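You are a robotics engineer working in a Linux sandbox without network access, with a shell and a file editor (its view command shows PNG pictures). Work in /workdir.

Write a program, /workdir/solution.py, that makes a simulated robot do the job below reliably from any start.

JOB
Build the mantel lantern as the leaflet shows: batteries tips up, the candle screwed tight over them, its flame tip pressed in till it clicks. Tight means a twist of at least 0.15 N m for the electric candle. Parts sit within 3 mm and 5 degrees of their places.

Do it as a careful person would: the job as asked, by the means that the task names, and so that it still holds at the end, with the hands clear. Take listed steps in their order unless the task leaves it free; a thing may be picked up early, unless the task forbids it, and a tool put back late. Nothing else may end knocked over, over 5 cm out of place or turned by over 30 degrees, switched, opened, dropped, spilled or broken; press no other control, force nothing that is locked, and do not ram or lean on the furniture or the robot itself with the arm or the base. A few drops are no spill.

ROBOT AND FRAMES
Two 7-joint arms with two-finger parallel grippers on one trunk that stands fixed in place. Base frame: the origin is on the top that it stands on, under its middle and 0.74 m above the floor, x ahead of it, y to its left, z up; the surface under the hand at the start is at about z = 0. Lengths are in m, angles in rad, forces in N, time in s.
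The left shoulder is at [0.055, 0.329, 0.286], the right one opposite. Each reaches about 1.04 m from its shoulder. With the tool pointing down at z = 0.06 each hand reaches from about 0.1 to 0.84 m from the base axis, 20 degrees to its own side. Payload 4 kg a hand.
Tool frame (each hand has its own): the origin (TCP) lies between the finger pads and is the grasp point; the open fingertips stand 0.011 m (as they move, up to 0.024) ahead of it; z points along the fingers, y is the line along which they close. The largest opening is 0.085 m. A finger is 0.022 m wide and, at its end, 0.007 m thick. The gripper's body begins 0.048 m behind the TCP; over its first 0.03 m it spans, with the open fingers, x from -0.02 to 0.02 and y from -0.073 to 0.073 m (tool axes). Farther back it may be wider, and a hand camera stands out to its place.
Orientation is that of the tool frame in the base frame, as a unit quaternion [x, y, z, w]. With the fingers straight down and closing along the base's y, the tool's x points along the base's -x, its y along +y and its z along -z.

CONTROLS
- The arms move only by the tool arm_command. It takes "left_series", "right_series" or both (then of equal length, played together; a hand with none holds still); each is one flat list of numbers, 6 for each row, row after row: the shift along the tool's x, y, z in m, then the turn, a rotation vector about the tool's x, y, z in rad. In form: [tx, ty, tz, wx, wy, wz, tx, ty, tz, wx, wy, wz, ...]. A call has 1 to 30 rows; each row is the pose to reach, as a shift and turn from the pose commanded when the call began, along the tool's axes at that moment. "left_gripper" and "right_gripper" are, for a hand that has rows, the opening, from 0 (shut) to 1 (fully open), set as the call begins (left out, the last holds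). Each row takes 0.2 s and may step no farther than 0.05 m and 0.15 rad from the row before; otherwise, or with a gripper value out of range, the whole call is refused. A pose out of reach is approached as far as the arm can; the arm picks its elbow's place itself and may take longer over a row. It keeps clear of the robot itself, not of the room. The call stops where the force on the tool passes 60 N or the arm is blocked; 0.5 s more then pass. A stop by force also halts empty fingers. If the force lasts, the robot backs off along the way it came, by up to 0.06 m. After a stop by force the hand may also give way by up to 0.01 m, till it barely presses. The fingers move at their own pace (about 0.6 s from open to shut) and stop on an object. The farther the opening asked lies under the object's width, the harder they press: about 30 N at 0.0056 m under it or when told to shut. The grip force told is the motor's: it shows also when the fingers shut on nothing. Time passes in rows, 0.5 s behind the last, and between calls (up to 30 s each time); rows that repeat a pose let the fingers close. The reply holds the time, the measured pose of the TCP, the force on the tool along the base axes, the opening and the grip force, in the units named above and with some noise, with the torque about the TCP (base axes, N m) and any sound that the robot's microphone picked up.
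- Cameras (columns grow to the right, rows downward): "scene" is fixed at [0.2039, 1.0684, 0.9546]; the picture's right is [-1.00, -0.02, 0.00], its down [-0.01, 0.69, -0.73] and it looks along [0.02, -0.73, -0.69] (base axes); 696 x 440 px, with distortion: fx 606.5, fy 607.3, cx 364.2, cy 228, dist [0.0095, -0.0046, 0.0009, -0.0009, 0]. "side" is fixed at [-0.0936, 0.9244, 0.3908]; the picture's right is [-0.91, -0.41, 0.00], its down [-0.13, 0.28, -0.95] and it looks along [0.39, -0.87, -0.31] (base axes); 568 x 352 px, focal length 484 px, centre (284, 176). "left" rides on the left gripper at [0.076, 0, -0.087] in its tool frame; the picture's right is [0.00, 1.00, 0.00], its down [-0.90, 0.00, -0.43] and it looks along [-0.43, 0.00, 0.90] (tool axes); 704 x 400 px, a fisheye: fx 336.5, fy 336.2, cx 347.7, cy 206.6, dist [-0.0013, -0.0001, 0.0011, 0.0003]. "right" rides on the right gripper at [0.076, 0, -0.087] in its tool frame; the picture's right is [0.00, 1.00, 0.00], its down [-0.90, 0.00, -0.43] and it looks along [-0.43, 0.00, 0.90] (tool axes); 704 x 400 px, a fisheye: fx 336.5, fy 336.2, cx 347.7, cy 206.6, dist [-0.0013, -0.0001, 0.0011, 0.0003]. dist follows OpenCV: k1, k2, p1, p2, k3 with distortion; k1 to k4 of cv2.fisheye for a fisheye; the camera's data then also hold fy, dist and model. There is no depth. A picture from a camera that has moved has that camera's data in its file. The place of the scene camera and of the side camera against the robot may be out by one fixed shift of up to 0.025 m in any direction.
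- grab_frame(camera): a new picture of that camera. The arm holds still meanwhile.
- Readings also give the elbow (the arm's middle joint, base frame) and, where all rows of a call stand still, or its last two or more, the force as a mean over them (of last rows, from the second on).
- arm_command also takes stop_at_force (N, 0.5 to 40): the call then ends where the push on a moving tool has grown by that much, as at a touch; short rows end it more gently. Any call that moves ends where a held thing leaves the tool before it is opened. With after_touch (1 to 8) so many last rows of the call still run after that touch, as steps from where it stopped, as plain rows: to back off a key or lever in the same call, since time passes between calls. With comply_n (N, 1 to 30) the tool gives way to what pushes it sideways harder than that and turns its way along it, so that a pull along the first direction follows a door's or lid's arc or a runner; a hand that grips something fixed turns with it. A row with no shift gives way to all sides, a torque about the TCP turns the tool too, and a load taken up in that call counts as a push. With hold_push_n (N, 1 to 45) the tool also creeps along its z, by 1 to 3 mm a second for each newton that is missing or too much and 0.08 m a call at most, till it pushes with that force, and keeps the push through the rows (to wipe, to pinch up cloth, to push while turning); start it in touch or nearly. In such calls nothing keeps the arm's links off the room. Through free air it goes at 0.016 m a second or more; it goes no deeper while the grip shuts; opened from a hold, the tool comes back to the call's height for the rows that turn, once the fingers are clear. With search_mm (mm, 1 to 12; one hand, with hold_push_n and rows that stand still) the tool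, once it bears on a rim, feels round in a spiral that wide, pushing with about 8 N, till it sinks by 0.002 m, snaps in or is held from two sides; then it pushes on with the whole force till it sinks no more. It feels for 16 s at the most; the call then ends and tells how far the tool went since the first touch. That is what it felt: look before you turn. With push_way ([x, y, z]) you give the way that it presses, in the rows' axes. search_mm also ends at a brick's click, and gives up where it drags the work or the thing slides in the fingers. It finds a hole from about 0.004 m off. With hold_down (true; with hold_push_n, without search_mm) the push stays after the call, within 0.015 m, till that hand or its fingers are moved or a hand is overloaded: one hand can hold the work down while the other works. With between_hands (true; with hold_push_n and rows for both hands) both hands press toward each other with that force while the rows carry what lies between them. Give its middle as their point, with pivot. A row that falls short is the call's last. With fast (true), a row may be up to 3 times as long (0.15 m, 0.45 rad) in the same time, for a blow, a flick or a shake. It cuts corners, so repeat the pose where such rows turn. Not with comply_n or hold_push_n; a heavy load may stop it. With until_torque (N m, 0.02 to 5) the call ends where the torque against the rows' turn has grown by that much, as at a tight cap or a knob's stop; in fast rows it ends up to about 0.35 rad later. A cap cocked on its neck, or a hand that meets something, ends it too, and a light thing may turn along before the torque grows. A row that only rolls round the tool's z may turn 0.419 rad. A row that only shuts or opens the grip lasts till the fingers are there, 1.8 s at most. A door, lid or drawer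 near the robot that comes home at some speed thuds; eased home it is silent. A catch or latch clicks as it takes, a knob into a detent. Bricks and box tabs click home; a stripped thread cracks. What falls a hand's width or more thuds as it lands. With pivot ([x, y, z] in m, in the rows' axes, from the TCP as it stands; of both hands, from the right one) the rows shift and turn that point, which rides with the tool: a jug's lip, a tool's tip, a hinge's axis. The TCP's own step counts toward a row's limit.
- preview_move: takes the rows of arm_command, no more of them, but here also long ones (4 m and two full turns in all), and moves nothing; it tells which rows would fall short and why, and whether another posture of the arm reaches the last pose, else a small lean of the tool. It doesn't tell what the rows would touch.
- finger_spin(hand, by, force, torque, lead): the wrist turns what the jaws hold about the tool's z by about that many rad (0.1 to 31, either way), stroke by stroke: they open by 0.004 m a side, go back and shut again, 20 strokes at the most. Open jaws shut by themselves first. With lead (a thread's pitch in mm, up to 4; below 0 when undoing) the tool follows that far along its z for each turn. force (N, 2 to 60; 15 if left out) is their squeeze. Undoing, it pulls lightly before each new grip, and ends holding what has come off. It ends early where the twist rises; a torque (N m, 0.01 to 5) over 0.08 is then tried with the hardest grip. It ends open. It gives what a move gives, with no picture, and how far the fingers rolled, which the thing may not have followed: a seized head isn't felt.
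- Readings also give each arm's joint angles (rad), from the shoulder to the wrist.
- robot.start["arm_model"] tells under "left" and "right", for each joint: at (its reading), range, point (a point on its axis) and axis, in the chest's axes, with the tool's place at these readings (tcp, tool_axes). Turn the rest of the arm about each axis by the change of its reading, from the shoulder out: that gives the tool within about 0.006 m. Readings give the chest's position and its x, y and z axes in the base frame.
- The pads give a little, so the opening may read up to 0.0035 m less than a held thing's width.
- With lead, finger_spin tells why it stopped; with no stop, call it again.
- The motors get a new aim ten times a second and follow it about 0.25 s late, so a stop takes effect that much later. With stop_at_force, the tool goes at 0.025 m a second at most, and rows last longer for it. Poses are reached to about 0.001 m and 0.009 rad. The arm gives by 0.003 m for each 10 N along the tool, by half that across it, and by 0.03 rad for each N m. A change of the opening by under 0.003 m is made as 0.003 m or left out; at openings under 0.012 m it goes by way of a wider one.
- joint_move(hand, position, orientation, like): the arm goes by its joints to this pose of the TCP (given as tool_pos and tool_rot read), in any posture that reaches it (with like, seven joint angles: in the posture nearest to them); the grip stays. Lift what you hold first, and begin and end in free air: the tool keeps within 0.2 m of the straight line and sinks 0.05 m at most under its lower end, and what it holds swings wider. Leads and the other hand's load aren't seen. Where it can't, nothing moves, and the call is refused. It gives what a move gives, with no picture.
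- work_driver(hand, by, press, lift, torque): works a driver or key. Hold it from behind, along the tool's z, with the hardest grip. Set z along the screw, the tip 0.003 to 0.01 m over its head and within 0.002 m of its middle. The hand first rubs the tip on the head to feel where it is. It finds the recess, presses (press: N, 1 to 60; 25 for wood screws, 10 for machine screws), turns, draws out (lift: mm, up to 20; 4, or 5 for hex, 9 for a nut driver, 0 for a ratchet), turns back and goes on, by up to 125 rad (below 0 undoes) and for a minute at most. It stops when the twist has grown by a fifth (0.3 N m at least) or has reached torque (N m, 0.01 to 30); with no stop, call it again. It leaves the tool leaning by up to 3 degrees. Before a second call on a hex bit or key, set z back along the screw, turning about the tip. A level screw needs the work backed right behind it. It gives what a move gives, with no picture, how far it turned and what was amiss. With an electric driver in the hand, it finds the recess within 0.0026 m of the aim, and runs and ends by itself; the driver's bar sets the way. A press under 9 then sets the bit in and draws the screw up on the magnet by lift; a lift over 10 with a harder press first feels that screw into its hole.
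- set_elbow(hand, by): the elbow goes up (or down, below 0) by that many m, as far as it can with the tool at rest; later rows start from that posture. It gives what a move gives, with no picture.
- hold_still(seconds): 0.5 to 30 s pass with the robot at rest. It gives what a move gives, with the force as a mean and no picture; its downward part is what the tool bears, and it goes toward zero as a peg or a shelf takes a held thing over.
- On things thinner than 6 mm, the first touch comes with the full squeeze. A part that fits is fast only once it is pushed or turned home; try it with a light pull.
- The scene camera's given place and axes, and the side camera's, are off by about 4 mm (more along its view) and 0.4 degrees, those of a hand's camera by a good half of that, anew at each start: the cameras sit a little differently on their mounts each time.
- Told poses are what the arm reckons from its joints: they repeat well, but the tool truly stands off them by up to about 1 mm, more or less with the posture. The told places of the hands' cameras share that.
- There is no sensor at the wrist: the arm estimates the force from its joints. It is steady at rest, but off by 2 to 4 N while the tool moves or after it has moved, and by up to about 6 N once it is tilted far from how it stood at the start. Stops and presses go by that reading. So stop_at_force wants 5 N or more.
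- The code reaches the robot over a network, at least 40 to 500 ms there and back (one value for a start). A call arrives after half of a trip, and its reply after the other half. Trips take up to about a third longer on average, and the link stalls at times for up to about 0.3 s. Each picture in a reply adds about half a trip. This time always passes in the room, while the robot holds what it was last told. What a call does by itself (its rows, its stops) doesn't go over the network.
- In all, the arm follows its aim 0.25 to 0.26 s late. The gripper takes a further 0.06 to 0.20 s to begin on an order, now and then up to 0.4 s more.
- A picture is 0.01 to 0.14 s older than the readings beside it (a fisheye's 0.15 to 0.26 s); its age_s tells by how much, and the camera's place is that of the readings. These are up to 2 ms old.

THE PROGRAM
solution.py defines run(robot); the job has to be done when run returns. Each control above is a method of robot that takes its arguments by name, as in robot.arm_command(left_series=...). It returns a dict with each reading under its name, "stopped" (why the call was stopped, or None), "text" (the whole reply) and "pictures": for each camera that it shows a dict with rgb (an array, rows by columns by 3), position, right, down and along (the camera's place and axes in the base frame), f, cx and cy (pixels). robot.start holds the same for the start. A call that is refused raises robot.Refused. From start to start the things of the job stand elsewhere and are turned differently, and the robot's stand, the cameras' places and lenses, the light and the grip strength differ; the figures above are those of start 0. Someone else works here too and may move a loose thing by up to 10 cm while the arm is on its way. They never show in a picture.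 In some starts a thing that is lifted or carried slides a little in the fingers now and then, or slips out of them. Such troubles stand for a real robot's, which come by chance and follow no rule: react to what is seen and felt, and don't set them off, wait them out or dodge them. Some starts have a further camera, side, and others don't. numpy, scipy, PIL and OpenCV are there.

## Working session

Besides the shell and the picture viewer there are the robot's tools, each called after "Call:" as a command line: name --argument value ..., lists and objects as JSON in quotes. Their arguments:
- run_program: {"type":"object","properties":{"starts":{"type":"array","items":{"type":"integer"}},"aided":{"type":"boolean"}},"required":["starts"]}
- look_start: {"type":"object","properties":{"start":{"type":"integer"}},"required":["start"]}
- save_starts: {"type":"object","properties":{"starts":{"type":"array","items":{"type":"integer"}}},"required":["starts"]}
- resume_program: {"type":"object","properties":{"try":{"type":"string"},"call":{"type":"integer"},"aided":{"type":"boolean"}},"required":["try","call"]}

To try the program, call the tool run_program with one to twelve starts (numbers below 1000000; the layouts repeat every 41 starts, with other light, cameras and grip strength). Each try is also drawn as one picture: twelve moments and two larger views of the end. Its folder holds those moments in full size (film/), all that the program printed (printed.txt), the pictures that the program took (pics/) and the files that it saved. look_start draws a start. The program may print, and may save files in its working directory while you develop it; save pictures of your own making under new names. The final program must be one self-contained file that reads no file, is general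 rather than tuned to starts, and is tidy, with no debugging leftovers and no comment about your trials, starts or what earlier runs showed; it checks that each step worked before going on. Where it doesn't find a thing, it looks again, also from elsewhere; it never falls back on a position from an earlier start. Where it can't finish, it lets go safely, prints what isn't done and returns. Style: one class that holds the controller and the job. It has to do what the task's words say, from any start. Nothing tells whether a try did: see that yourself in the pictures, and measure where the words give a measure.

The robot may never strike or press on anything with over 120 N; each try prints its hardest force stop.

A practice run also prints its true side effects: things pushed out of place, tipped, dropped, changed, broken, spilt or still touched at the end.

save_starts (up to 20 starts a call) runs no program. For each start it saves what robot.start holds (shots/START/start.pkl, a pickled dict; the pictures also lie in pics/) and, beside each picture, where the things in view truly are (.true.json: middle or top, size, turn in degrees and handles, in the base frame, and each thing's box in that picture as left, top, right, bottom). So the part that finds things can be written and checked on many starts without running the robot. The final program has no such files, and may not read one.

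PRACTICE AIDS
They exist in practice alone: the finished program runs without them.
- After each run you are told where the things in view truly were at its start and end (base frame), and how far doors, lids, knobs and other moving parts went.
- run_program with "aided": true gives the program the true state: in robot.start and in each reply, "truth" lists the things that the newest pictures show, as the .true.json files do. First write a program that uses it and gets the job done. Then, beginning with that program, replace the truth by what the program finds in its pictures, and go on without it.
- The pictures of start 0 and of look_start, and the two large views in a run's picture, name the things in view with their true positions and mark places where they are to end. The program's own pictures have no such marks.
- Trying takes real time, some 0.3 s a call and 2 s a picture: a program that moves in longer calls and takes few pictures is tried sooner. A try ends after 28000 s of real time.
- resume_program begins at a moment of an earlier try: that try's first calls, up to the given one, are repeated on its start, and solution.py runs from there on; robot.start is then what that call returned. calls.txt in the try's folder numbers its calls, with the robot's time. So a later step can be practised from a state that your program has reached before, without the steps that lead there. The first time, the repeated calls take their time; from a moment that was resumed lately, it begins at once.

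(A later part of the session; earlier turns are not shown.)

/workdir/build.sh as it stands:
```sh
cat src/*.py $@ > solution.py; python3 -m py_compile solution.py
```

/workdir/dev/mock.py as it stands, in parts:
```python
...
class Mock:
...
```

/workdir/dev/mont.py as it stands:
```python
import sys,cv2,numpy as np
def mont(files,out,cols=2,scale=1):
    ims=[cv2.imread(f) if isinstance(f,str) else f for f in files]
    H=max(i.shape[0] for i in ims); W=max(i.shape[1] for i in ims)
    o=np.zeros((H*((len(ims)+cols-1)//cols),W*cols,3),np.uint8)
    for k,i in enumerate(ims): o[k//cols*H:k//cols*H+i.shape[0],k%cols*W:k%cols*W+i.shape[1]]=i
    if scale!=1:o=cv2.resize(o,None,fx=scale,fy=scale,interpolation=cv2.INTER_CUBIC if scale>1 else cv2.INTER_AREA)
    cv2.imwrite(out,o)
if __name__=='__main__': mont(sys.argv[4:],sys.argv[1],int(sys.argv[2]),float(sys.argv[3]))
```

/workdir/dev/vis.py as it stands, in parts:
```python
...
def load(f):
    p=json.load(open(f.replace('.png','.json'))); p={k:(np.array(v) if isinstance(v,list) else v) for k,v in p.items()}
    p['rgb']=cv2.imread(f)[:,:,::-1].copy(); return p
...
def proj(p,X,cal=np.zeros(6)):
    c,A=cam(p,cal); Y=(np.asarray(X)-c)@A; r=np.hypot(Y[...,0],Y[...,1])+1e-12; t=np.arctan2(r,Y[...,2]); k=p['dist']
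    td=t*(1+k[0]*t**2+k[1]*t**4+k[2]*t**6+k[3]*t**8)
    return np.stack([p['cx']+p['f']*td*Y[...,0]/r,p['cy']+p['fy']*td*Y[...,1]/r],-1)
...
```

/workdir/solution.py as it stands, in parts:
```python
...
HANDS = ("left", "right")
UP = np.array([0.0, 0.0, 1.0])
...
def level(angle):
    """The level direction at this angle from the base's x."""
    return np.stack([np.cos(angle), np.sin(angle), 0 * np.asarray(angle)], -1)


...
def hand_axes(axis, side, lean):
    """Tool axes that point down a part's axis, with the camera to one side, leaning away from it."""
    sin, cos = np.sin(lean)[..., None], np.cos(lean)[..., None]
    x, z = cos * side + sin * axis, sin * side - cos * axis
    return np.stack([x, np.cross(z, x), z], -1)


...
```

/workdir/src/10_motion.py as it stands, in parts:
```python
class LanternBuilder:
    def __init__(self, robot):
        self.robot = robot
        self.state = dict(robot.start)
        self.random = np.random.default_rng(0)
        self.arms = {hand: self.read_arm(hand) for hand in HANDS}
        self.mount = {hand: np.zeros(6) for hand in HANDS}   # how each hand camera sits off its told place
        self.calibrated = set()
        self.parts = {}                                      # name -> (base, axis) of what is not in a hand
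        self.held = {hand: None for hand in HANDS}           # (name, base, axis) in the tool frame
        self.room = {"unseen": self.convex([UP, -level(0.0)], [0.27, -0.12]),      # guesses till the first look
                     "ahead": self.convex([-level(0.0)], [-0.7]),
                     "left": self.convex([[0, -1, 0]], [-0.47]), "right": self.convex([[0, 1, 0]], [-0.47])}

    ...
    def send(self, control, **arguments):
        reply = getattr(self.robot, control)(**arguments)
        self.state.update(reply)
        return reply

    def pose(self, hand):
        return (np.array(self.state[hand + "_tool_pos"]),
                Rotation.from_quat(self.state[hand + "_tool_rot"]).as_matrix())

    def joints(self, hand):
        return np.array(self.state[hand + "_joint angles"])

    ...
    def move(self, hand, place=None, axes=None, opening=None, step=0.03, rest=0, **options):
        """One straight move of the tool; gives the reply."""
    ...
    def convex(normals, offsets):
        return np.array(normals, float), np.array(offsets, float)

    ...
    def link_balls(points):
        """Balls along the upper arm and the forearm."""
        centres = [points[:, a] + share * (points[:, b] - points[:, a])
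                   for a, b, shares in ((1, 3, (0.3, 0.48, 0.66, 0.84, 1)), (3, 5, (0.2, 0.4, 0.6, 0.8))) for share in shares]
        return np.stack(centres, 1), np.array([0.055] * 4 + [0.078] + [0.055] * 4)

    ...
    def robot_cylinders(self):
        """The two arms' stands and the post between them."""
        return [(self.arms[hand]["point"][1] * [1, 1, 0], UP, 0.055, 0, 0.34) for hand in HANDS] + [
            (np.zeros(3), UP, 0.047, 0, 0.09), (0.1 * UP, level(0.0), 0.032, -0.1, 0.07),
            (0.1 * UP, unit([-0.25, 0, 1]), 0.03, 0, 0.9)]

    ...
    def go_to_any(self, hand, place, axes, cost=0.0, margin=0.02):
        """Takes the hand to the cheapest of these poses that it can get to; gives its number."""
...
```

```bash
cd /workdir && python3 - <<'E'
import sys; sys.path.insert(0,'dev')
import json,glob,pickle,numpy as np
for i in range(30):
    th={}
    for f in glob.glob(f'shots/{i}/pics/*.true.json'):
        for t in json.load(open(f))['things']: th[(t['name'],tuple(t['centre']))]=t
    L=[t for k,t in th.items() if k[0]=='leaflet']; s=pickle.load(open(f'shots/{i}/start.pkl','rb'))
    print(i,[(t['centre'][:2],t['yaw']) for t in L],np.round(s['left_tool_pos'],2),np.round(s['right_tool_pos'],2),np.round(s['left_elbow'],2)[1],np.round(s['right_elbow'],2)[1], sorted(set(k[0].split()[-1] for k in th)-{'leaflet','foot','battery','chimney','roof','candle','tip','block'}))
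E
python3 dev/mont.py v/a.png 3 0.9 shots/{1,2,3,5,7,8}/pics/000_scene.png; ls shots/1/pics
```

```text
0 [([0.486, 0.001], -88.0)] [0.36 0.28 0.34] [0.38 0.01 0.25] 0.18 -0.21 []
1 [([0.473, -0.287], -180.0)] [0.51 0.29 0.26] [ 0.53 -0.09  0.26] 0.48 -0.3 []
2 [([0.563, -0.208], -88.0)] [ 0.45 -0.08  0.33] [ 0.4  -0.62  0.31] 0.14 -0.41 []
3 [([0.509, -0.264], 171.0)] [0.42 0.19 0.3 ] [ 0.43 -0.16  0.33] 0.34 -0.35 []
4 [([0.52, -0.277], 164.0)] [0.43 0.16 0.32] [ 0.43 -0.17  0.26] 0.4 -0.36 []
5 [([0.552, 0.247], -9.0)] [0.45 0.09 0.25] [ 0.37 -0.28  0.34] 0.3 -0.51 []
6 [([0.563, 0.008], -85.0)] [0.42 0.19 0.34] [ 0.48 -0.25  0.3 ] 0.34 -0.46 []
7 [([0.553, -0.268], -110.0)] [0.36 0.09 0.34] [ 0.46 -0.28  0.26] 0.3 -0.52 []
8 [([0.508, 0.274], 15.0)] [0.45 0.1  0.28] [ 0.46 -0.29  0.33] 0.31 -0.49 []
9 [([0.387, 0.245], 18.0)] [0.44 0.14 0.28] [ 0.48 -0.25  0.26] 0.35 -0.46 []
10 [([0.572, -0.12], -90.0)] [0.54 0.07 0.3 ] [ 0.47 -0.37  0.27] 0.26 -0.24 []
11 [([0.486, -0.278], 180.0)] [0.43 0.17 0.35] [ 0.42 -0.19  0.28] 0.34 -0.37 []
12 [([0.553, -0.119], -106.0)] [0.43 0.15 0.25] [ 0.46 -0.28  0.33] 0.35 -0.48 []
13 [([0.512, -0.282], -106.0)] [0.46 0.07 0.27] [ 0.52 -0.4   0.32] 0.27 -0.24 []
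14 [([0.417, -0.266], 179.0)] [0.4  0.23 0.33] [ 0.44 -0.14  0.33] 0.38 -0.34 []
15 [([0.375, 0.21], 6.0)] [0.44 0.13 0.28] [ 0.46 -0.28  0.26] 0.32 -0.52 []
16 [([0.521, 0.261], -4.0)] [0.45 0.08 0.33] [ 0.41 -0.22  0.35] 0.28 -0.42 []
17 [([0.524, 0.244], 9.0)] [0.37 0.09 0.34] [ 0.49 -0.32  0.27] 0.3 -0.47 []
18 [([0.411, -0.261], -171.0)] [0.43 0.15 0.28] [ 0.43 -0.17  0.26] 0.34 -0.36 []
19 [([0.571, -0.154], -84.0)] [0.44 0.15 0.33] [ 0.4  -0.22  0.35] 0.35 -0.42 []
20 [([0.549, -0.195], -85.0)] [0.38 0.   0.35] [ 0.45 -0.43  0.25] 0.22 -0.21 []
21 [([0.511, -0.252], 170.0)] [0.42 0.18 0.31] [ 0.43 -0.16  0.29] 0.34 -0.35 []
22 [([0.472, -0.199], -82.0)] [0.54 0.04 0.33] [ 0.47 -0.41  0.32] 0.23 -0.23 []
23 [([0.539, 0.238], 13.0)] [0.45 0.09 0.33] [ 0.38 -0.38  0.31] 0.28 -0.6 []
24 [([0.568, 0.197], 9.0)] [0.45 0.11 0.33] [ 0.48 -0.26  0.26] 0.3 -0.42 []
25 [([0.468, 0.277], 9.0)] [0.43 0.16 0.32] [ 0.47 -0.27  0.26] 0.34 -0.42 []
26 [([0.461, -0.275], 175.0)] [0.42 0.19 0.29] [ 0.41 -0.2   0.34] 0.34 -0.37 []
27 [([0.497, 0.281], -6.0)] [0.44 0.12 0.32] [ 0.46 -0.29  0.26] 0.34 -0.53 []
28 [([0.562, -0.267], -101.0)] [ 0.38 -0.03  0.28] [ 0.41 -0.44  0.34] 0.21 -0.29 []
29 [([0.455, -0.234], 166.0)] [0.39 0.25 0.34] [ 0.44 -0.12  0.25] 0.35 -0.32 []
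000_left.json
000_left.png
000_left.true.json
000_right.json
000_right.png
000_right.true.json
000_scene.json
000_scene.png
000_scene.true.json
000_side.json
000_side.png
000_side.true.json
```

View /workdir/v/a.png

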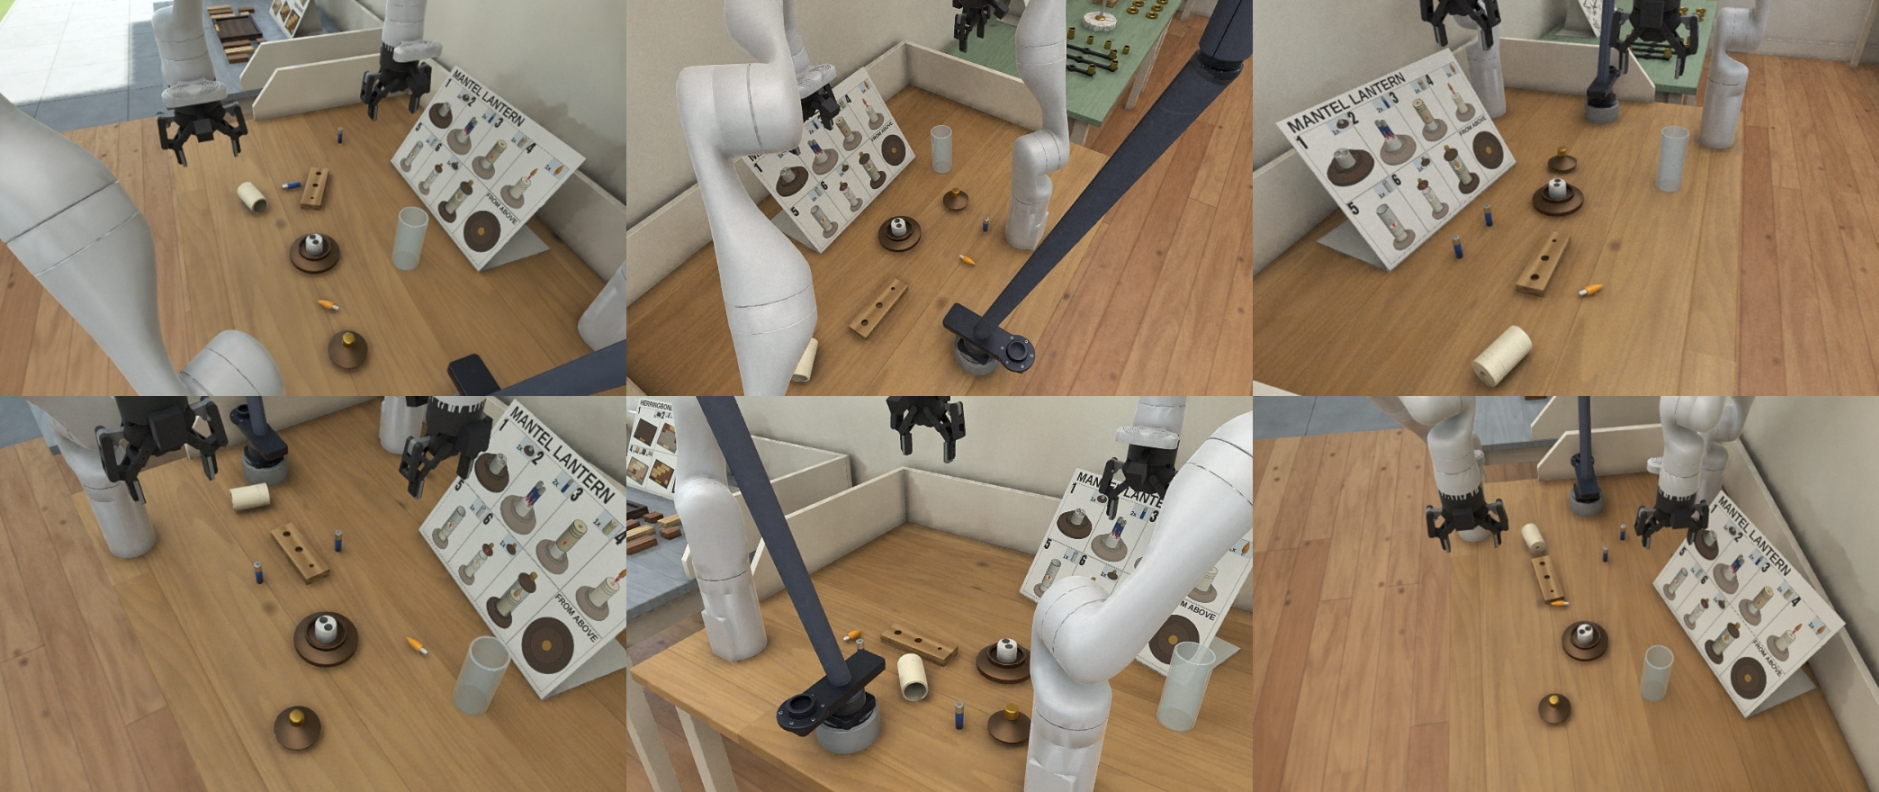

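```bash
cd /workdir && python3 - <<'E'
s=open('src/10_motion.py').read()
s=s.replace("(1, 3, (0.3, 0.48, 0.66, 0.84, 1))","(1, 3, (0.4, 0.55, 0.7, 0.85, 1))")
s=s.replace("""return [(self.arms[hand]["point"][1] * [1, 1, 0], UP, 0.055, 0, 0.34) for hand in HANDS]""","""return [(self.arms[hand]["point"][1] * [1, 1, 0], UP, 0.055, 0, 0.33) for hand in HANDS]""")
s=s.replace("""self.convex([[0, -1, 0]], [-0.47]), "right": self.convex([[0, 1, 0]], [-0.47])""","""self.convex([[0, -1, 0]], [-0.48]), "right": self.convex([[0, 1, 0]], [-0.48])""")
open('src/10_motion.py','w').write(s)
E
cat > dev/survey.py <<'E'

    def survey(self):
        for hand in HANDS:
            p,R=self.pose(hand); self.move(hand,np.r_[p[:2],0.37])
        order=HANDS if self.pose('left')[0][1]<0.1 else HANDS[::-1]
        for hand in order:
            side=1 if hand=='left' else -1
            out=-0.35*side
            self.go_to_any(hand,np.array([[0.40,0.2*side,0.37]]),hand_axes(UP,level(out-2.1*side),np.array([0.0])),margin=0.005)
        for hand in order:
            side=1 if hand=='left' else -1
            out=-0.35*side
            for k in (-2.1,0,2.1):
                self.move(hand,np.array([0.40,0.2*side,0.37]),hand_axes(UP,level(out+k*side),np.array(0.0)),opening=0,rest=1)
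                self.send('grab_frame',camera=hand)
def run(robot):
    b=LanternBuilder(robot); b.survey()
E
cat > dev/t1.py <<'E'
from mock import *
from solution import *
for i in range(30):
    r=Mock(i); b=r.b=LanternBuilder(r); t=time.time()
    try: b.survey(); print(i,round(time.time()-t,1),len(r.log),b.joints('left').round(1),b.joints('right').round(1))
    except Setback as e: print(i,e)
E
./build.sh dev/survey.py; python3 dev/t1.py
```

```text
0 0.6 2 [ 0.6  0.1  0.3  1.5 -0.   1.5 -2.1] [ 0.6  0.1  0.3  1.5 -0.   1.5 -2.1]
1 0.6 2 [ 0.6  0.1  0.3  1.5 -0.   1.5 -2.1] [ 0.6  0.1  0.3  1.5 -0.   1.5 -2.1]
2 0.5 2 [ 0.7  0.1  0.3  1.5 -0.   1.5 -2.1] [ 0.6  0.1  0.3  1.5 -0.   1.5 -2.1]
3 0.5 2 [ 0.6  0.1  0.3  1.5 -0.   1.5 -2.1] [ 0.6  0.1  0.3  1.5 -0.   1.5 -2.1]
4 0.6 2 [ 0.6  0.1  0.3  1.5 -0.   1.5 -2.1] [ 0.6  0.1  0.3  1.5 -0.   1.5 -2.1]
5 0.6 2 [ 0.6  0.1  0.3  1.5 -0.   1.5 -2.1] [ 0.7  0.1  0.4  1.5 -0.   1.5 -2.1]
6 0.5 2 [ 0.6  0.1  0.3  1.5 -0.   1.5 -2.1] [ 0.6  0.1  0.3  1.5 -0.   1.5 -2.1]
7 0.5 3 [ 0.6  0.1  0.3  1.5 -0.   1.5 -2.1] [ 0.6  0.1  0.3  1.5 -0.   1.5 -2.1]
8 0.6 3 [ 0.6  0.1  0.3  1.5 -0.   1.5 -2.1] [ 0.6  0.1  0.3  1.5 -0.   1.5 -2.1]
9 0.6 2 [ 0.6  0.1  0.3  1.5 -0.   1.5 -2.1] [ 0.6  0.1  0.3  1.5 -0.   1.5 -2.1]
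10 0.6 2 [ 0.6  0.1  0.3  1.5 -0.   1.5 -2.1] [ 0.7  0.1  0.4  1.5 -0.   1.5 -2.1]
11 0.5 2 [ 0.6  0.1  0.3  1.5 -0.   1.5 -2.1] [ 0.6  0.1  0.3  1.5 -0.   1.5 -2.1]
12 0.5 3 [ 0.6  0.1  0.3  1.5 -0.   1.5 -2.1] [ 0.6  0.1  0.3  1.5 -0.   1.5 -2.1]
13 0.5 2 [ 0.6  0.1  0.3  1.5 -0.   1.5 -2.1] [ 0.7  0.1  0.4  1.5 -0.   1.5 -2.1]
14 0.5 2 [ 0.6  0.1  0.3  1.5 -0.   1.5 -2.1] [ 0.6  0.1  0.3  1.5 -0.   1.5 -2.1]
15 0.5 3 [ 0.6  0.1  0.3  1.5 -0.   1.5 -2.1] [ 0.6  0.1  0.3  1.5 -0.   1.5 -2.1]
16 0.5 2 [ 0.6  0.1  0.3  1.5 -0.   1.5 -2.1] [ 0.6  0.1  0.3  1.5 -0.   1.5 -2.1]
17 0.5 2 [ 0.6  0.1  0.3  1.5 -0.   1.5 -2.1] [ 0.6  0.1  0.3  1.5 -0.   1.5 -2.1]
18 0.5 2 [ 0.6  0.1  0.3  1.5 -0.   1.5 -2.1] [ 0.6  0.1  0.3  1.5 -0.   1.5 -2.1]
19 0.5 2 [ 0.6  0.1  0.3  1.5 -0.   1.5 -2.1] [ 0.6  0.1  0.3  1.5 -0.   1.5 -2.1]
20 0.6 2 [ 0.7  0.1  0.3  1.5 -0.   1.5 -2.1] [ 0.7  0.1  0.4  1.5 -0.   1.5 -2.1]
21 0.5 2 [ 0.6  0.1  0.3  1.5 -0.   1.5 -2.1] [ 0.6  0.1  0.3  1.5 -0.   1.5 -2.1]
22 0.5 2 [ 0.6  0.1  0.3  1.5 -0.   1.5 -2.1] [ 0.7  0.1  0.4  1.5 -0.   1.5 -2.1]
23 0.5 2 [ 0.6  0.1  0.3  1.5 -0.   1.5 -2.1] [ 0.7  0.1  0.4  1.5 -0.   1.5 -2.1]
24 0.5 2 [ 0.6  0.1  0.3  1.5 -0.   1.5 -2.1] [ 0.6  0.1  0.3  1.5 -0.   1.5 -2.1]
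25 0.5 2 [ 0.6  0.1  0.3  1.5 -0.   1.5 -2.1] [ 0.6  0.1  0.3  1.5 -0.   1.5 -2.1]
26 0.5 2 [ 0.6  0.1  0.3  1.5 -0.   1.5 -2.1] [ 0.6  0.1  0.3  1.5 -0.   1.5 -2.1]
27 0.5 3 [ 0.6  0.1  0.3  1.5 -0.   1.5 -2.1] [ 0.6  0.1  0.3  1.5 -0.   1.5 -2.1]
28 0.5 2 [ 0.6  0.1  0.3  1.5 -0.   1.5 -2.1] [ 0.7  0.1  0.4  1.5 -0.   1.5 -2.1]
29 0.5 2 [ 0.6  0.1  0.3  1.5 -0.   1.5 -2.1] [ 0.6  0.1  0.3  1.5 -0.   1.5 -2.1]
```

Call:
run_program --starts '[2]'

```text
start 2: the program ran to its end; ended at 43 s after 16 calls; force stops 0; side effects: none; picture: runs/014_start2/film.png
truly, at the start (base frame, m): lantern foot middle [0.331, -0.157, 0.025], turned 144.0 degrees; battery middle [0.087, -0.018, 0.025], turned 87.0 degrees; battery middle [0.151, -0.292, 0.025], turned -92.0 degrees; frosted glass chimney middle [0.381, -0.431, 0.068], turned 151.0 degrees; lantern roof middle [0.269, -0.332, 0.025], turned 173.0 degrees; electric candle middle [0.293, 0.216, 0.023], turned 122.0 degrees; flame tip middle [0.138, -0.182, 0.007], turned -95.0 degrees; leaflet middle [0.563, -0.208, 0.133], turned -88.0 degrees; parts block middle [0.24, 0.035, 0.009], turned -90.0 degrees
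truly, at the end (base frame, m): lantern foot middle [0.331, -0.157, 0.025], turned 144.0 degrees; battery middle [0.087, -0.018, 0.025], turned 87.0 degrees; battery middle [0.151, -0.292, 0.025], turned -92.0 degrees; frosted glass chimney middle [0.381, -0.431, 0.068], turned 151.0 degrees; lantern roof middle [0.269, -0.332, 0.025], turned 173.0 degrees; electric candle middle [0.293, 0.216, 0.023], turned 122.0 degrees; flame tip middle [0.138, -0.182, 0.007], turned -95.0 degrees; leaflet middle [0.563, -0.208, 0.133], turned -88.0 degrees; parts block middle [0.24, 0.035, 0.009], turned -90.0 degrees
```

```bash
cd /workdir && ls runs/014_start2 runs/014_start2/pics; python3 dev/mont.py v/a.png 3 0.85 $(ls runs/014_start2/pics/*.png | grep -v 000_)
```

```text
runs/014_start2:
calls.txt
film
film.png
pics
printed.txt
solution.py

runs/014_start2/pics:
000_left.json
000_left.png
000_right.json
000_right.png
000_scene.json
000_scene.png
000_side.json
000_side.png
008_left.json
008_left.png
011_left.json
011_left.png
013_left.json
013_left.png
016_right.json
016_right.png
019_right.json
019_right.png
021_right.json
021_right.png
```

View /workdir/v/a.png

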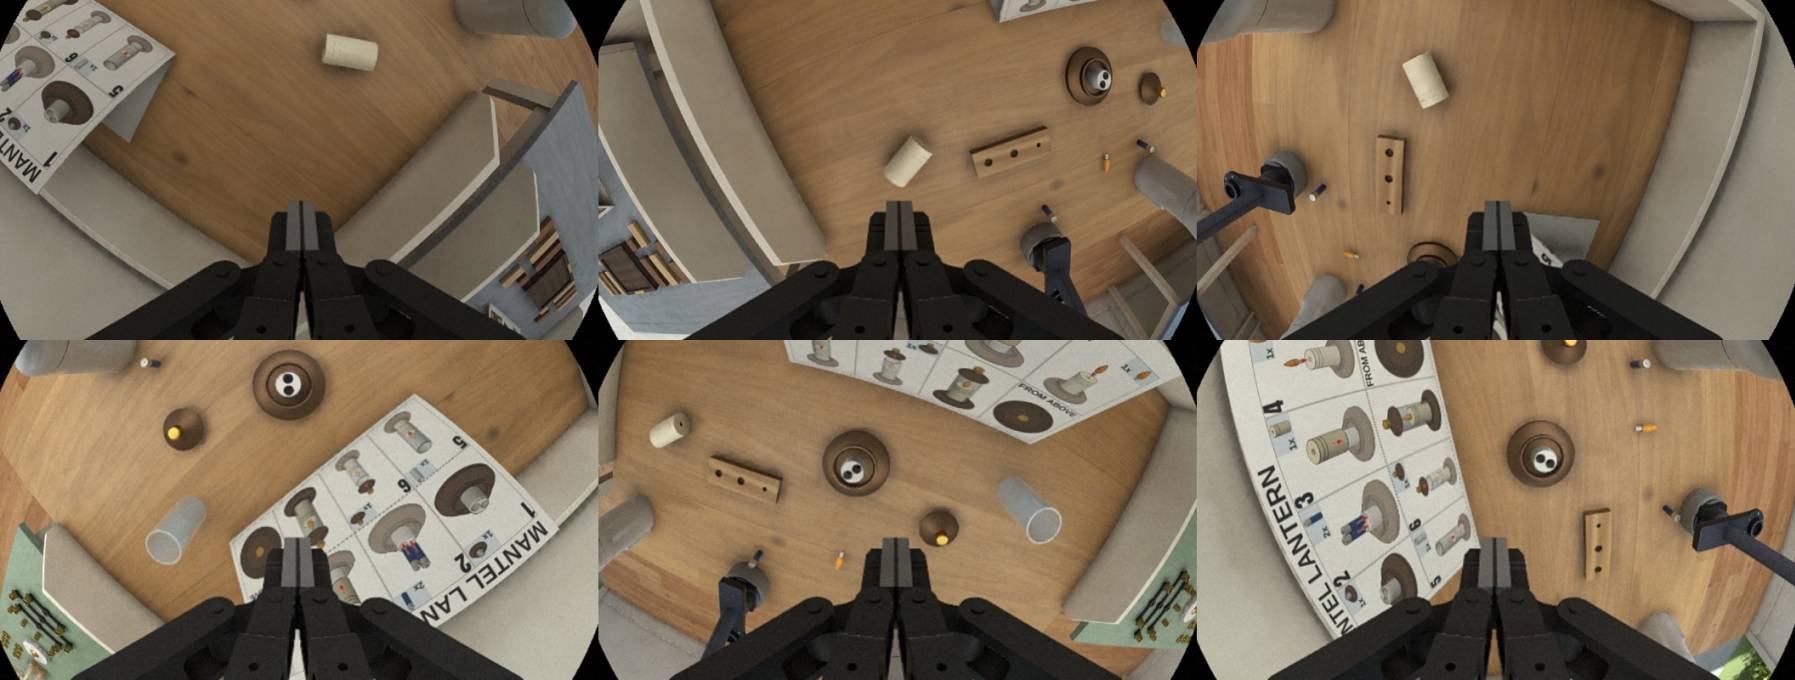

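Call:
run_program --starts '[0,1,3,5,7,8,9,11,14,22,27,28]'

```text
start 0: the program ran to its end; ended at 42 s after 16 calls; force stops 0; side effects: none; picture: runs/015_start0/film.png
truly, at the start (base frame, m): lantern foot middle [0.232, 0.047, 0.025], turned -64.0 degrees; battery middle [0.185, 0.339, 0.025], turned 109.0 degrees; battery middle [0.339, 0.154, 0.025], turned -171.0 degrees; frosted glass chimney middle [0.187, -0.176, 0.068], turned -12.0 degrees; lantern roof middle [0.287, -0.173, 0.025], turned 106.0 degrees; electric candle middle [0.297, 0.491, 0.023], turned 13.0 degrees; flame tip middle [0.334, 0.399, 0.007], turned 98.0 degrees; leaflet middle [0.486, 0.001, 0.133], turned -88.0 degrees; parts block middle [0.24, 0.235, 0.009], turned -90.0 degrees
truly, at the end (base frame, m): lantern foot middle [0.232, 0.047, 0.025], turned -64.0 degrees; battery middle [0.185, 0.339, 0.025], turned 109.0 degrees; battery middle [0.339, 0.154, 0.025], turned -171.0 degrees; frosted glass chimney middle [0.187, -0.176, 0.068], turned -12.0 degrees; lantern roof middle [0.287, -0.173, 0.025], turned 106.0 degrees; electric candle middle [0.297, 0.491, 0.023], turned 13.0 degrees; flame tip middle [0.334, 0.399, 0.007], turned 98.0 degrees; leaflet middle [0.486, 0.001, 0.133], turned -88.0 degrees; parts block middle [0.24, 0.235, 0.009], turned -90.0 degrees

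start 1: the program ran to its end; ended at 29 s after 16 calls; force stops 0; side effects: none; picture: runs/015_start1/film.png
truly, at the start (base frame, m): lantern foot middle [0.429, 0.123, 0.025], turned 5.0 degrees; battery middle [0.67, 0.109, 0.007], turned -4.0 degrees; battery middle [0.826, -0.089, 0.025], turned -136.0 degrees; frosted glass chimney middle [0.347, -0.06, 0.068], turned 142.0 degrees; lantern roof middle [0.191, 0.138, 0.025], turned 22.0 degrees; electric candle middle [0.639, 0.218, 0.023], turned -163.0 degrees; flame tip middle [0.291, 0.14, 0.007], turned 132.0 degrees; leaflet middle [0.473, -0.287, 0.133], turned -180.0 degrees; parts block middle [0.638, 0.052, 0.009], turned 152.0 degrees
truly, at the end (base frame, m): lantern foot middle [0.429, 0.123, 0.025], turned 5.0 degrees; battery middle [0.67, 0.109, 0.007], turned -4.0 degrees; battery middle [0.826, -0.089, 0.025], turned -136.0 degrees; frosted glass chimney middle [0.347, -0.06, 0.068], turned 142.0 degrees; lantern roof middle [0.191, 0.138, 0.025], turned 22.0 degrees; electric candle middle [0.639, 0.218, 0.023], turned -163.0 degrees; flame tip middle [0.291, 0.14, 0.007], turned 132.0 degrees; leaflet middle [0.473, -0.287, 0.133], turned -180.0 degrees

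start 3: the program ran to its end; ended at 29 s after 16 calls; force stops 0; side effects: none; picture: runs/015_start3/film.png
truly, at the start (base frame, m): lantern foot middle [0.441, 0.017, 0.025], turned -166.0 degrees; battery middle [0.659, -0.103, 0.025], turned 7.0 degrees; battery middle [0.556, -0.091, 0.025], turned 149.0 degrees; frosted glass chimney middle [0.308, 0.24, 0.068], turned 27.0 degrees; lantern roof middle [0.297, -0.021, 0.025], turned 21.0 degrees; electric candle middle [0.848, 0.075, 0.023], turned 160.0 degrees; flame tip middle [0.676, 0.159, 0.007], turned 47.0 degrees; leaflet middle [0.509, -0.264, 0.133], turned 171.0 degrees; parts block middle [0.635, 0.06, 0.009], turned -180.0 degrees
truly, at the end (base frame, m): lantern foot middle [0.441, 0.017, 0.025], turned -166.0 degrees; battery middle [0.659, -0.103, 0.025], turned 7.0 degrees; battery middle [0.556, -0.091, 0.025], turned 149.0 degrees; frosted glass chimney middle [0.308, 0.24, 0.068], turned 27.0 degrees; lantern roof middle [0.297, -0.021, 0.025], turned 21.0 degrees; electric candle middle [0.848, 0.075, 0.023], turned 160.0 degrees; flame tip middle [0.676, 0.159, 0.007], turned 47.0 degrees; leaflet middle [0.509, -0.264, 0.133], turned 171.0 degrees

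start 5: the program ran to its end; ended at 30 s after 16 calls; force stops 0; side effects: none; picture: runs/015_start5/film.png
truly, at the start (base frame, m): lantern foot middle [0.467, -0.119, 0.025], turned -2.0 degrees; battery middle [0.291, 0.015, 0.025], turned -47.0 degrees; battery middle [0.286, -0.157, 0.025], turned -154.0 degrees; frosted glass chimney middle [0.684, 0.023, 0.068], turned -20.0 degrees; lantern roof middle [0.59, -0.242, 0.025], turned 167.0 degrees; electric candle middle [0.082, -0.076, 0.023], turned -104.0 degrees; flame tip middle [0.559, 0.008, 0.007], turned 106.0 degrees; leaflet middle [0.552, 0.247, 0.133], turned -9.0 degrees; parts block middle [0.265, -0.06, 0.009], turned 0.0 degrees
truly, at the end (base frame, m): lantern foot middle [0.467, -0.119, 0.025], turned -2.0 degrees; battery middle [0.291, 0.015, 0.025], turned -47.0 degrees; battery middle [0.286, -0.157, 0.025], turned -154.0 degrees; frosted glass chimney middle [0.684, 0.023, 0.068], turned -20.0 degrees; lantern roof middle [0.59, -0.242, 0.025], turned 167.0 degrees; electric candle middle [0.082, -0.076, 0.023], turned -104.0 degrees; flame tip middle [0.559, 0.008, 0.007], turned 106.0 degrees; leaflet middle [0.552, 0.247, 0.133], turned -9.0 degrees; parts block middle [0.265, -0.06, 0.009], turned 0.0 degrees

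start 7: the program ran to its end; ended at 32 s after 17 calls; force stops 0; side effects: none; picture: runs/015_start7/film.png
truly, at the start (base frame, m): lantern foot middle [0.282, -0.135, 0.025], turned 47.0 degrees; battery middle [0.101, -0.145, 0.025], turned -40.0 degrees; battery middle [0.146, 0.099, 0.025], turned -22.0 degrees; frosted glass chimney middle [0.307, -0.435, 0.068], turned 30.0 degrees; lantern roof middle [0.136, -0.217, 0.025], turned -102.0 degrees; electric candle middle [0.14, -0.024, 0.023], turned -137.0 degrees; flame tip middle [0.196, 0.165, 0.007], turned -4.0 degrees; leaflet middle [0.553, -0.268, 0.133], turned -110.0 degrees; parts block middle [0.24, 0.035, 0.009], turned -90.0 degrees
truly, at the end (base frame, m): lantern foot middle [0.282, -0.135, 0.025], turned 47.0 degrees; battery middle [0.101, -0.145, 0.025], turned -40.0 degrees; battery middle [0.146, 0.099, 0.025], turned -22.0 degrees; frosted glass chimney middle [0.307, -0.435, 0.068], turned 30.0 degrees; lantern roof middle [0.136, -0.217, 0.025], turned -102.0 degrees; electric candle middle [0.14, -0.024, 0.023], turned -137.0 degrees; flame tip middle [0.196, 0.165, 0.007], turned -4.0 degrees; leaflet middle [0.553, -0.268, 0.133], turned -110.0 degrees; parts block middle [0.24, 0.035, 0.009], turned -90.0 degrees

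start 8: the program ran to its end; ended at 31 s after 17 calls; force stops 0; side effects: none; picture: runs/015_start8/film.png
truly, at the start (base frame, m): lantern foot middle [0.487, -0.077, 0.025], turned -65.0 degrees; battery middle [0.153, 0.08, 0.025], turned 74.0 degrees; battery middle [0.228, 0.018, 0.025], turned 42.0 degrees; frosted glass chimney middle [0.638, 0.055, 0.068], turned 141.0 degrees; lantern roof middle [0.657, -0.169, 0.025], turned 159.0 degrees; electric candle middle [0.14, -0.168, 0.023], turned -167.0 degrees; flame tip middle [0.365, -0.123, 0.007], turned -12.0 degrees; leaflet middle [0.508, 0.274, 0.133], turned 15.0 degrees; parts block middle [0.281, -0.146, 0.009], turned 9.0 degrees
truly, at the end (base frame, m): lantern foot middle [0.487, -0.077, 0.025], turned -65.0 degrees; battery middle [0.153, 0.08, 0.025], turned 74.0 degrees; battery middle [0.228, 0.018, 0.025], turned 42.0 degrees; frosted glass chimney middle [0.638, 0.055, 0.068], turned 141.0 degrees; lantern roof middle [0.657, -0.169, 0.025], turned 159.0 degrees; electric candle middle [0.14, -0.168, 0.023], turned -167.0 degrees; flame tip middle [0.365, -0.123, 0.007], turned -12.0 degrees; leaflet middle [0.508, 0.274, 0.133], turned 15.0 degrees; parts block middle [0.281, -0.146, 0.009], turned 9.0 degrees

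start 9: the program ran to its end; ended at 35 s after 16 calls; force stops 0; side effects: none; picture: runs/015_start9/film.png
truly, at the start (base frame, m): lantern foot middle [0.46, -0.084, 0.025], turned 77.0 degrees; battery middle [0.082, 0.072, 0.025], turned -10.0 degrees; battery middle [0.475, 0.01, 0.025], turned 57.0 degrees; frosted glass chimney middle [0.68, 0.021, 0.068], turned 31.0 degrees; lantern roof middle [0.692, -0.08, 0.025], turned -162.0 degrees; electric candle middle [0.307, 0.024, 0.023], turned 40.0 degrees; flame tip middle [0.593, 0.018, 0.007], turned 122.0 degrees; leaflet middle [0.387, 0.245, 0.133], turned 18.0 degrees; parts block middle [0.265, -0.06, 0.009], turned 0.0 degrees
truly, at the end (base frame, m): lantern foot middle [0.46, -0.084, 0.025], turned 77.0 degrees; battery middle [0.082, 0.072, 0.025], turned -10.0 degrees; battery middle [0.475, 0.01, 0.025], turned 57.0 degrees; frosted glass chimney middle [0.68, 0.021, 0.068], turned 31.0 degrees; lantern roof middle [0.692, -0.08, 0.025], turned -162.0 degrees; electric candle middle [0.307, 0.024, 0.023], turned 40.0 degrees; flame tip middle [0.593, 0.018, 0.007], turned 122.0 degrees; leaflet middle [0.387, 0.245, 0.133], turned 18.0 degrees; parts block middle [0.265, -0.06, 0.009], turned 0.0 degrees

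start 11: the program ran to its end; ended at 27 s after 16 calls; force stops 0; side effects: none; picture: runs/015_start11/film.png
truly, at the start (base frame, m): lantern foot middle [0.467, -0.022, 0.025], turned 14.0 degrees; battery middle [0.729, -0.06, 0.025], turned -61.0 degrees; battery middle [0.288, -0.079, 0.025], turned 25.0 degrees; frosted glass chimney middle [0.235, 0.139, 0.068], turned 62.0 degrees; lantern roof middle [0.388, 0.109, 0.025], turned -80.0 degrees; electric candle middle [0.847, 0.112, 0.023], turned 136.0 degrees; flame tip middle [0.678, 0.15, 0.007], turned 10.0 degrees; leaflet middle [0.486, -0.278, 0.133], turned 180.0 degrees; parts block middle [0.635, 0.06, 0.009], turned -180.0 degrees
truly, at the end (base frame, m): lantern foot middle [0.467, -0.022, 0.025], turned 14.0 degrees; battery middle [0.729, -0.06, 0.025], turned -61.0 degrees; battery middle [0.288, -0.079, 0.025], turned 25.0 degrees; frosted glass chimney middle [0.235, 0.139, 0.068], turned 62.0 degrees; lantern roof middle [0.388, 0.109, 0.025], turned -80.0 degrees; electric candle middle [0.847, 0.112, 0.023], turned 136.0 degrees; flame tip middle [0.678, 0.15, 0.007], turned 10.0 degrees; leaflet middle [0.486, -0.278, 0.133], turned 180.0 degrees

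start 14: the program ran to its end; ended at 31 s after 16 calls; force stops 0; side effects: none; picture: runs/015_start14/film.png
truly, at the start (base frame, m): lantern foot middle [0.459, 0.038, 0.025], turned -77.0 degrees; battery middle [0.614, 0.153, 0.025], turned 65.0 degrees; battery middle [0.366, 0.024, 0.025], turned -65.0 degrees; frosted glass chimney middle [0.165, 0.123, 0.068], turned -93.0 degrees; lantern roof middle [0.587, -0.104, 0.025], turned 103.0 degrees; electric candle middle [0.811, 0.028, 0.023], turned -95.0 degrees; flame tip middle [0.707, 0.129, 0.007], turned 116.0 degrees; leaflet middle [0.417, -0.266, 0.133], turned 179.0 degrees; parts block middle [0.635, 0.06, 0.009], turned 180.0 degrees
truly, at the end (base frame, m): lantern foot middle [0.459, 0.038, 0.025], turned -77.0 degrees; battery middle [0.614, 0.153, 0.025], turned 65.0 degrees; battery middle [0.366, 0.024, 0.025], turned -65.0 degrees; frosted glass chimney middle [0.165, 0.123, 0.068], turned -93.0 degrees; lantern roof middle [0.587, -0.104, 0.025], turned 103.0 degrees; electric candle middle [0.811, 0.028, 0.023], turned -95.0 degrees; flame tip middle [0.707, 0.129, 0.007], turned 116.0 degrees; leaflet middle [0.417, -0.266, 0.133], turned 179.0 degrees

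start 22: the program ran to its end; ended at 41 s after 16 calls; force stops 0; side effects: none; picture: runs/015_start22/film.png
truly, at the start (base frame, m): lantern foot middle [0.24, -0.094, 0.025], turned 32.0 degrees; battery middle [0.06, 0.145, 0.025], turned -140.0 degrees; battery middle [0.125, -0.054, 0.025], turned -104.0 degrees; frosted glass chimney middle [0.221, -0.365, 0.068], turned 61.0 degrees; lantern roof middle [0.051, -0.169, 0.025], turned -90.0 degrees; electric candle middle [0.323, 0.267, 0.023], turned -107.0 degrees; flame tip middle [0.27, 0.052, 0.007], turned 166.0 degrees; leaflet middle [0.472, -0.199, 0.133], turned -82.0 degrees
truly, at the end (base frame, m): lantern foot middle [0.24, -0.094, 0.025], turned 32.0 degrees; battery middle [0.06, 0.145, 0.025], turned -140.0 degrees; battery middle [0.125, -0.054, 0.025], turned -104.0 degrees; frosted glass chimney middle [0.221, -0.365, 0.068], turned 61.0 degrees; lantern roof middle [0.051, -0.169, 0.025], turned -90.0 degrees; electric candle middle [0.323, 0.267, 0.023], turned -107.0 degrees; flame tip middle [0.27, 0.052, 0.007], turned 166.0 degrees; leaflet middle [0.472, -0.199, 0.133], turned -82.0 degrees; parts block middle [0.19, 0.085, 0.009], turned -90.0 degrees

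start 27: the program ran to its end; ended at 31 s after 17 calls; force stops 0; side effects: none; picture: runs/015_start27/film.png
truly, at the start (base frame, m): lantern foot middle [0.637, -0.168, 0.025], turned -87.0 degrees; battery middle [0.19, 0.014, 0.025], turned 62.0 degrees; battery middle [0.571, -0.07, 0.025], turned -46.0 degrees; frosted glass chimney middle [0.849, -0.109, 0.068], turned -112.0 degrees; lantern roof middle [0.577, 0.008, 0.025], turned 149.0 degrees; electric candle middle [0.255, 0.067, 0.023], turned 68.0 degrees; flame tip middle [0.468, -0.141, 0.007], turned -116.0 degrees; leaflet middle [0.497, 0.281, 0.133], turned -6.0 degrees; parts block middle [0.265, -0.06, 0.009], turned 0.0 degrees
truly, at the end (base frame, m): lantern foot middle [0.637, -0.168, 0.025], turned -87.0 degrees; battery middle [0.19, 0.014, 0.025], turned 62.0 degrees; battery middle [0.571, -0.07, 0.025], turned -46.0 degrees; frosted glass chimney middle [0.849, -0.109, 0.068], turned -112.0 degrees; lantern roof middle [0.577, 0.008, 0.025], turned 149.0 degrees; electric candle middle [0.255, 0.067, 0.023], turned 68.0 degrees; flame tip middle [0.468, -0.141, 0.007], turned -116.0 degrees; leaflet middle [0.497, 0.281, 0.133], turned -6.0 degrees; parts block middle [0.265, -0.06, 0.009], turned 0.0 degrees

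start 28: the program ran to its end; ended at 40 s after 16 calls; force stops 0; side effects: none; picture: runs/015_start28/film.png
truly, at the start (base frame, m): lantern foot middle [0.218, -0.345, 0.025], turned 103.0 degrees; battery middle [0.119, 0.168, 0.025], turned -73.0 degrees; battery middle [0.408, 0.264, 0.025], turned -66.0 degrees; frosted glass chimney middle [0.36, -0.258, 0.068], turned 1.0 degrees; lantern roof middle [0.233, -0.122, 0.025], turned 0.0 degrees; electric candle middle [0.028, 0.117, 0.023], turned 144.0 degrees; flame tip middle [0.265, -0.219, 0.007], turned -70.0 degrees; parts block middle [0.24, 0.035, 0.009], turned -90.0 degrees; leaflet middle [0.562, -0.267, 0.133], turned -101.0 degrees
truly, at the end (base frame, m): lantern foot middle [0.218, -0.345, 0.025], turned 103.0 degrees; battery middle [0.119, 0.168, 0.025], turned -73.0 degrees; battery middle [0.408, 0.264, 0.025], turned -66.0 degrees; frosted glass chimney middle [0.36, -0.258, 0.068], turned 1.0 degrees; lantern roof middle [0.233, -0.122, 0.025], turned 0.0 degrees; electric candle middle [0.028, 0.117, 0.023], turned 144.0 degrees; flame tip middle [0.265, -0.219, 0.007], turned -70.0 degrees; leaflet middle [0.562, -0.267, 0.133], turned -101.0 degrees; parts block middle [0.24, 0.035, 0.009], turned -90.0 degrees
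```

```bash
cd /workdir && cat >> dev/mock.py <<'E'
import glob,cv2
def truth(i):
    th={}
    for f in glob.glob(f'shots/{i}/pics/*.true.json'):
        for t in json.load(open(f))['things']: th[(t['name'],tuple(t['centre']))]=t
    out={}; nb=0
    for (n,c),t in sorted(th.items()):
        n={'tip':'flame'}.get(n.split()[-1],n.split()[-1]); c=np.array(c); y=np.radians(t['yaw'])
        if n=='battery': nb+=1; n=f'battery {nb}'
        if n in('leaflet','block'): out[n]=(c,y); continue
        L={'foot':.05,'battery':.05,'candle':.076,'flame':.045,'chimney':.135,'roof':.05}[n.split()[0]]
        a=np.array([0,0,1.])
        if t['tilt']>45:
            y+={'candle':np.pi,'flame':-np.pi/2,'battery':np.pi}[n.split()[0]]; a=np.array([np.cos(y),np.sin(y),0])
        out[n]=(c-a*L/2,a)
    if i==22: out['block']=(np.array([.19,.085,.009]),-np.pi/2)
    return out
def loadpic(f):
    p=json.load(open(f.replace('.png','.json'))); p['rgb']=cv2.imread(f)[:,:,::-1].copy(); return p
SURVEYS={int(d.split('start')[1]):d for d in sorted(glob.glob('runs/01[45]_start*'))}
def survey_pics(i):
    return [f for f in sorted(glob.glob(SURVEYS[i]+'/pics/*.png')) if 'left' in f or 'right' in f]
E
cat > dev/t2.py <<'E'
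from mock import *
import vis
from mont import mont
pts={k:[] for k in 'wood foot holder roof knob blue copper candle flame stem chimney leaflet'.split()}
refs=[]
for i in SURVEYS:
    T=truth(i)
    for f in survey_pics(i)[2:]:
        p=vis.load(f); im=cv2.GaussianBlur(p['rgb'].astype(np.float32),(0,0),.8)+4; lg=np.log(im)
        F=np.dstack([lg.mean(2),lg[...,0]-lg[...,1],lg[...,2]-lg[...,1]])
        w=(F[...,1]>.12)&(F[...,2]<-.22)&(F[...,0]>3.9); ref=np.median(F[w],0); refs.append(np.r_[ref,w.mean()]); F-=ref
        def take(k,X):
            uv=vis.proj(p,np.atleast_2d(X)).round().astype(int)
            for u,v in uv:
                if 40<u<664 and 5<v<(225 if abs(u-348)<70 else 290): pts[k].append(F[v,u])
        b,a=T['foot']; ring=np.array([[np.cos(t),np.sin(t),0] for t in np.arange(8)*.785])
        take('foot',b+.047*ring+.014*a); take('holder',b+.035*a); take('wood',b+.075*ring)
        b,a=T['roof']; take('roof',b+.026*ring+.018*a); take('knob',b+.045*a); take('wood',b+.05*ring)
        for n in('battery 1','battery 2'):
            b,a=T[n]; take('blue',b+.016*a); take('copper',b+.045*a); take('wood',b+.025*ring)
        b,a=T['candle']; take('candle',[b+s*a for s in(.02,.04,.06)])
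        b,a=T['flame']; take('flame',b+.0225*a)
        b,a=T['chimney']; take('chimney',[b+s*a for s in(.03,.07,.1)])
print(np.percentile(refs,[0,10,50,90,100],axis=0))
im=np.full((900,1600,3),255,np.uint8)
cols=dict(wood=(60,140,200),foot=(0,0,0),holder=(200,200,0),roof=(90,90,90),knob=(0,220,220),blue=(255,0,0),copper=(200,0,200),candle=(0,180,0),flame=(0,0,255),chimney=(255,170,120))
for j,(k,c) in enumerate(cols.items()):
    v=np.array(pts[k]); print(k,len(v),*np.percentile(v,[10,50,90],axis=0).T.round(2)); cv2.putText(im,k,(5,20+j*20),0,.6,c,2)
    for L,a,b in v:
        cv2.circle(im,(int(400+b*300),int(350-a*500)),2,c,-1); cv2.circle(im,(int(1200+b*300),int(350-L*350)),2,c,-1)
for x in(400,1200): cv2.line(im,(x,0),(x,900),(0,0,0),1)
cv2.line(im,(0,350),(1600,350),(0,0,0),1)
cv2.imwrite('v/a.png',cv2.resize(im,None,fx=.8,fy=.8,interpolation=cv2.INTER_AREA))
E
python3 dev/t2.py
```

```text
[[ 4.4824  0.1455 -0.4115  0.29  ]
 [ 4.6994  0.1869 -0.3776  0.3405]
 [ 4.8166  0.2304 -0.3432  0.461 ]
 [ 4.9088  0.2622 -0.3099  0.6427]
 [ 5.0132  0.327  -0.2847  0.6634]]
wood 1495 [-0.18 -0.01  0.09] [-0.03 -0.01  0.02] [-0.05  0.01  0.05]
foot 398 [-0.87 -0.51 -0.23] [-0.02  0.02  0.05] [-0.03  0.04  0.08]
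holder 50 [-0.9   0.07  0.55] [-0.23 -0.22 -0.2 ] [0.25 0.29 0.32]
roof 337 [-0.86 -0.49 -0.15] [-0.02  0.02  0.06] [-0.19  0.02  0.07]
knob 39 [-0.34  0.24  0.36] [-0.08 -0.03  0.03] [-0.52 -0.39 -0.3 ]
blue 90 [-0.98 -0.76 -0.2 ] [-0.41 -0.24 -0.07] [0.23 0.52 0.7 ]
copper 89 [-0.03  0.4   0.65] [-0.23 -0.2  -0.14] [0.21 0.29 0.32]
candle 134 [0.33 0.49 0.59] [-0.2  -0.17 -0.15] [0.15 0.18 0.23]
flame 43 [-0.2   0.05  0.14] [0.11 0.13 0.19] [-0.7  -0.54 -0.38]
chimney 112 [-0.01  0.15  0.26] [-0.26 -0.23 -0.11] [0.17 0.28 0.32]
```

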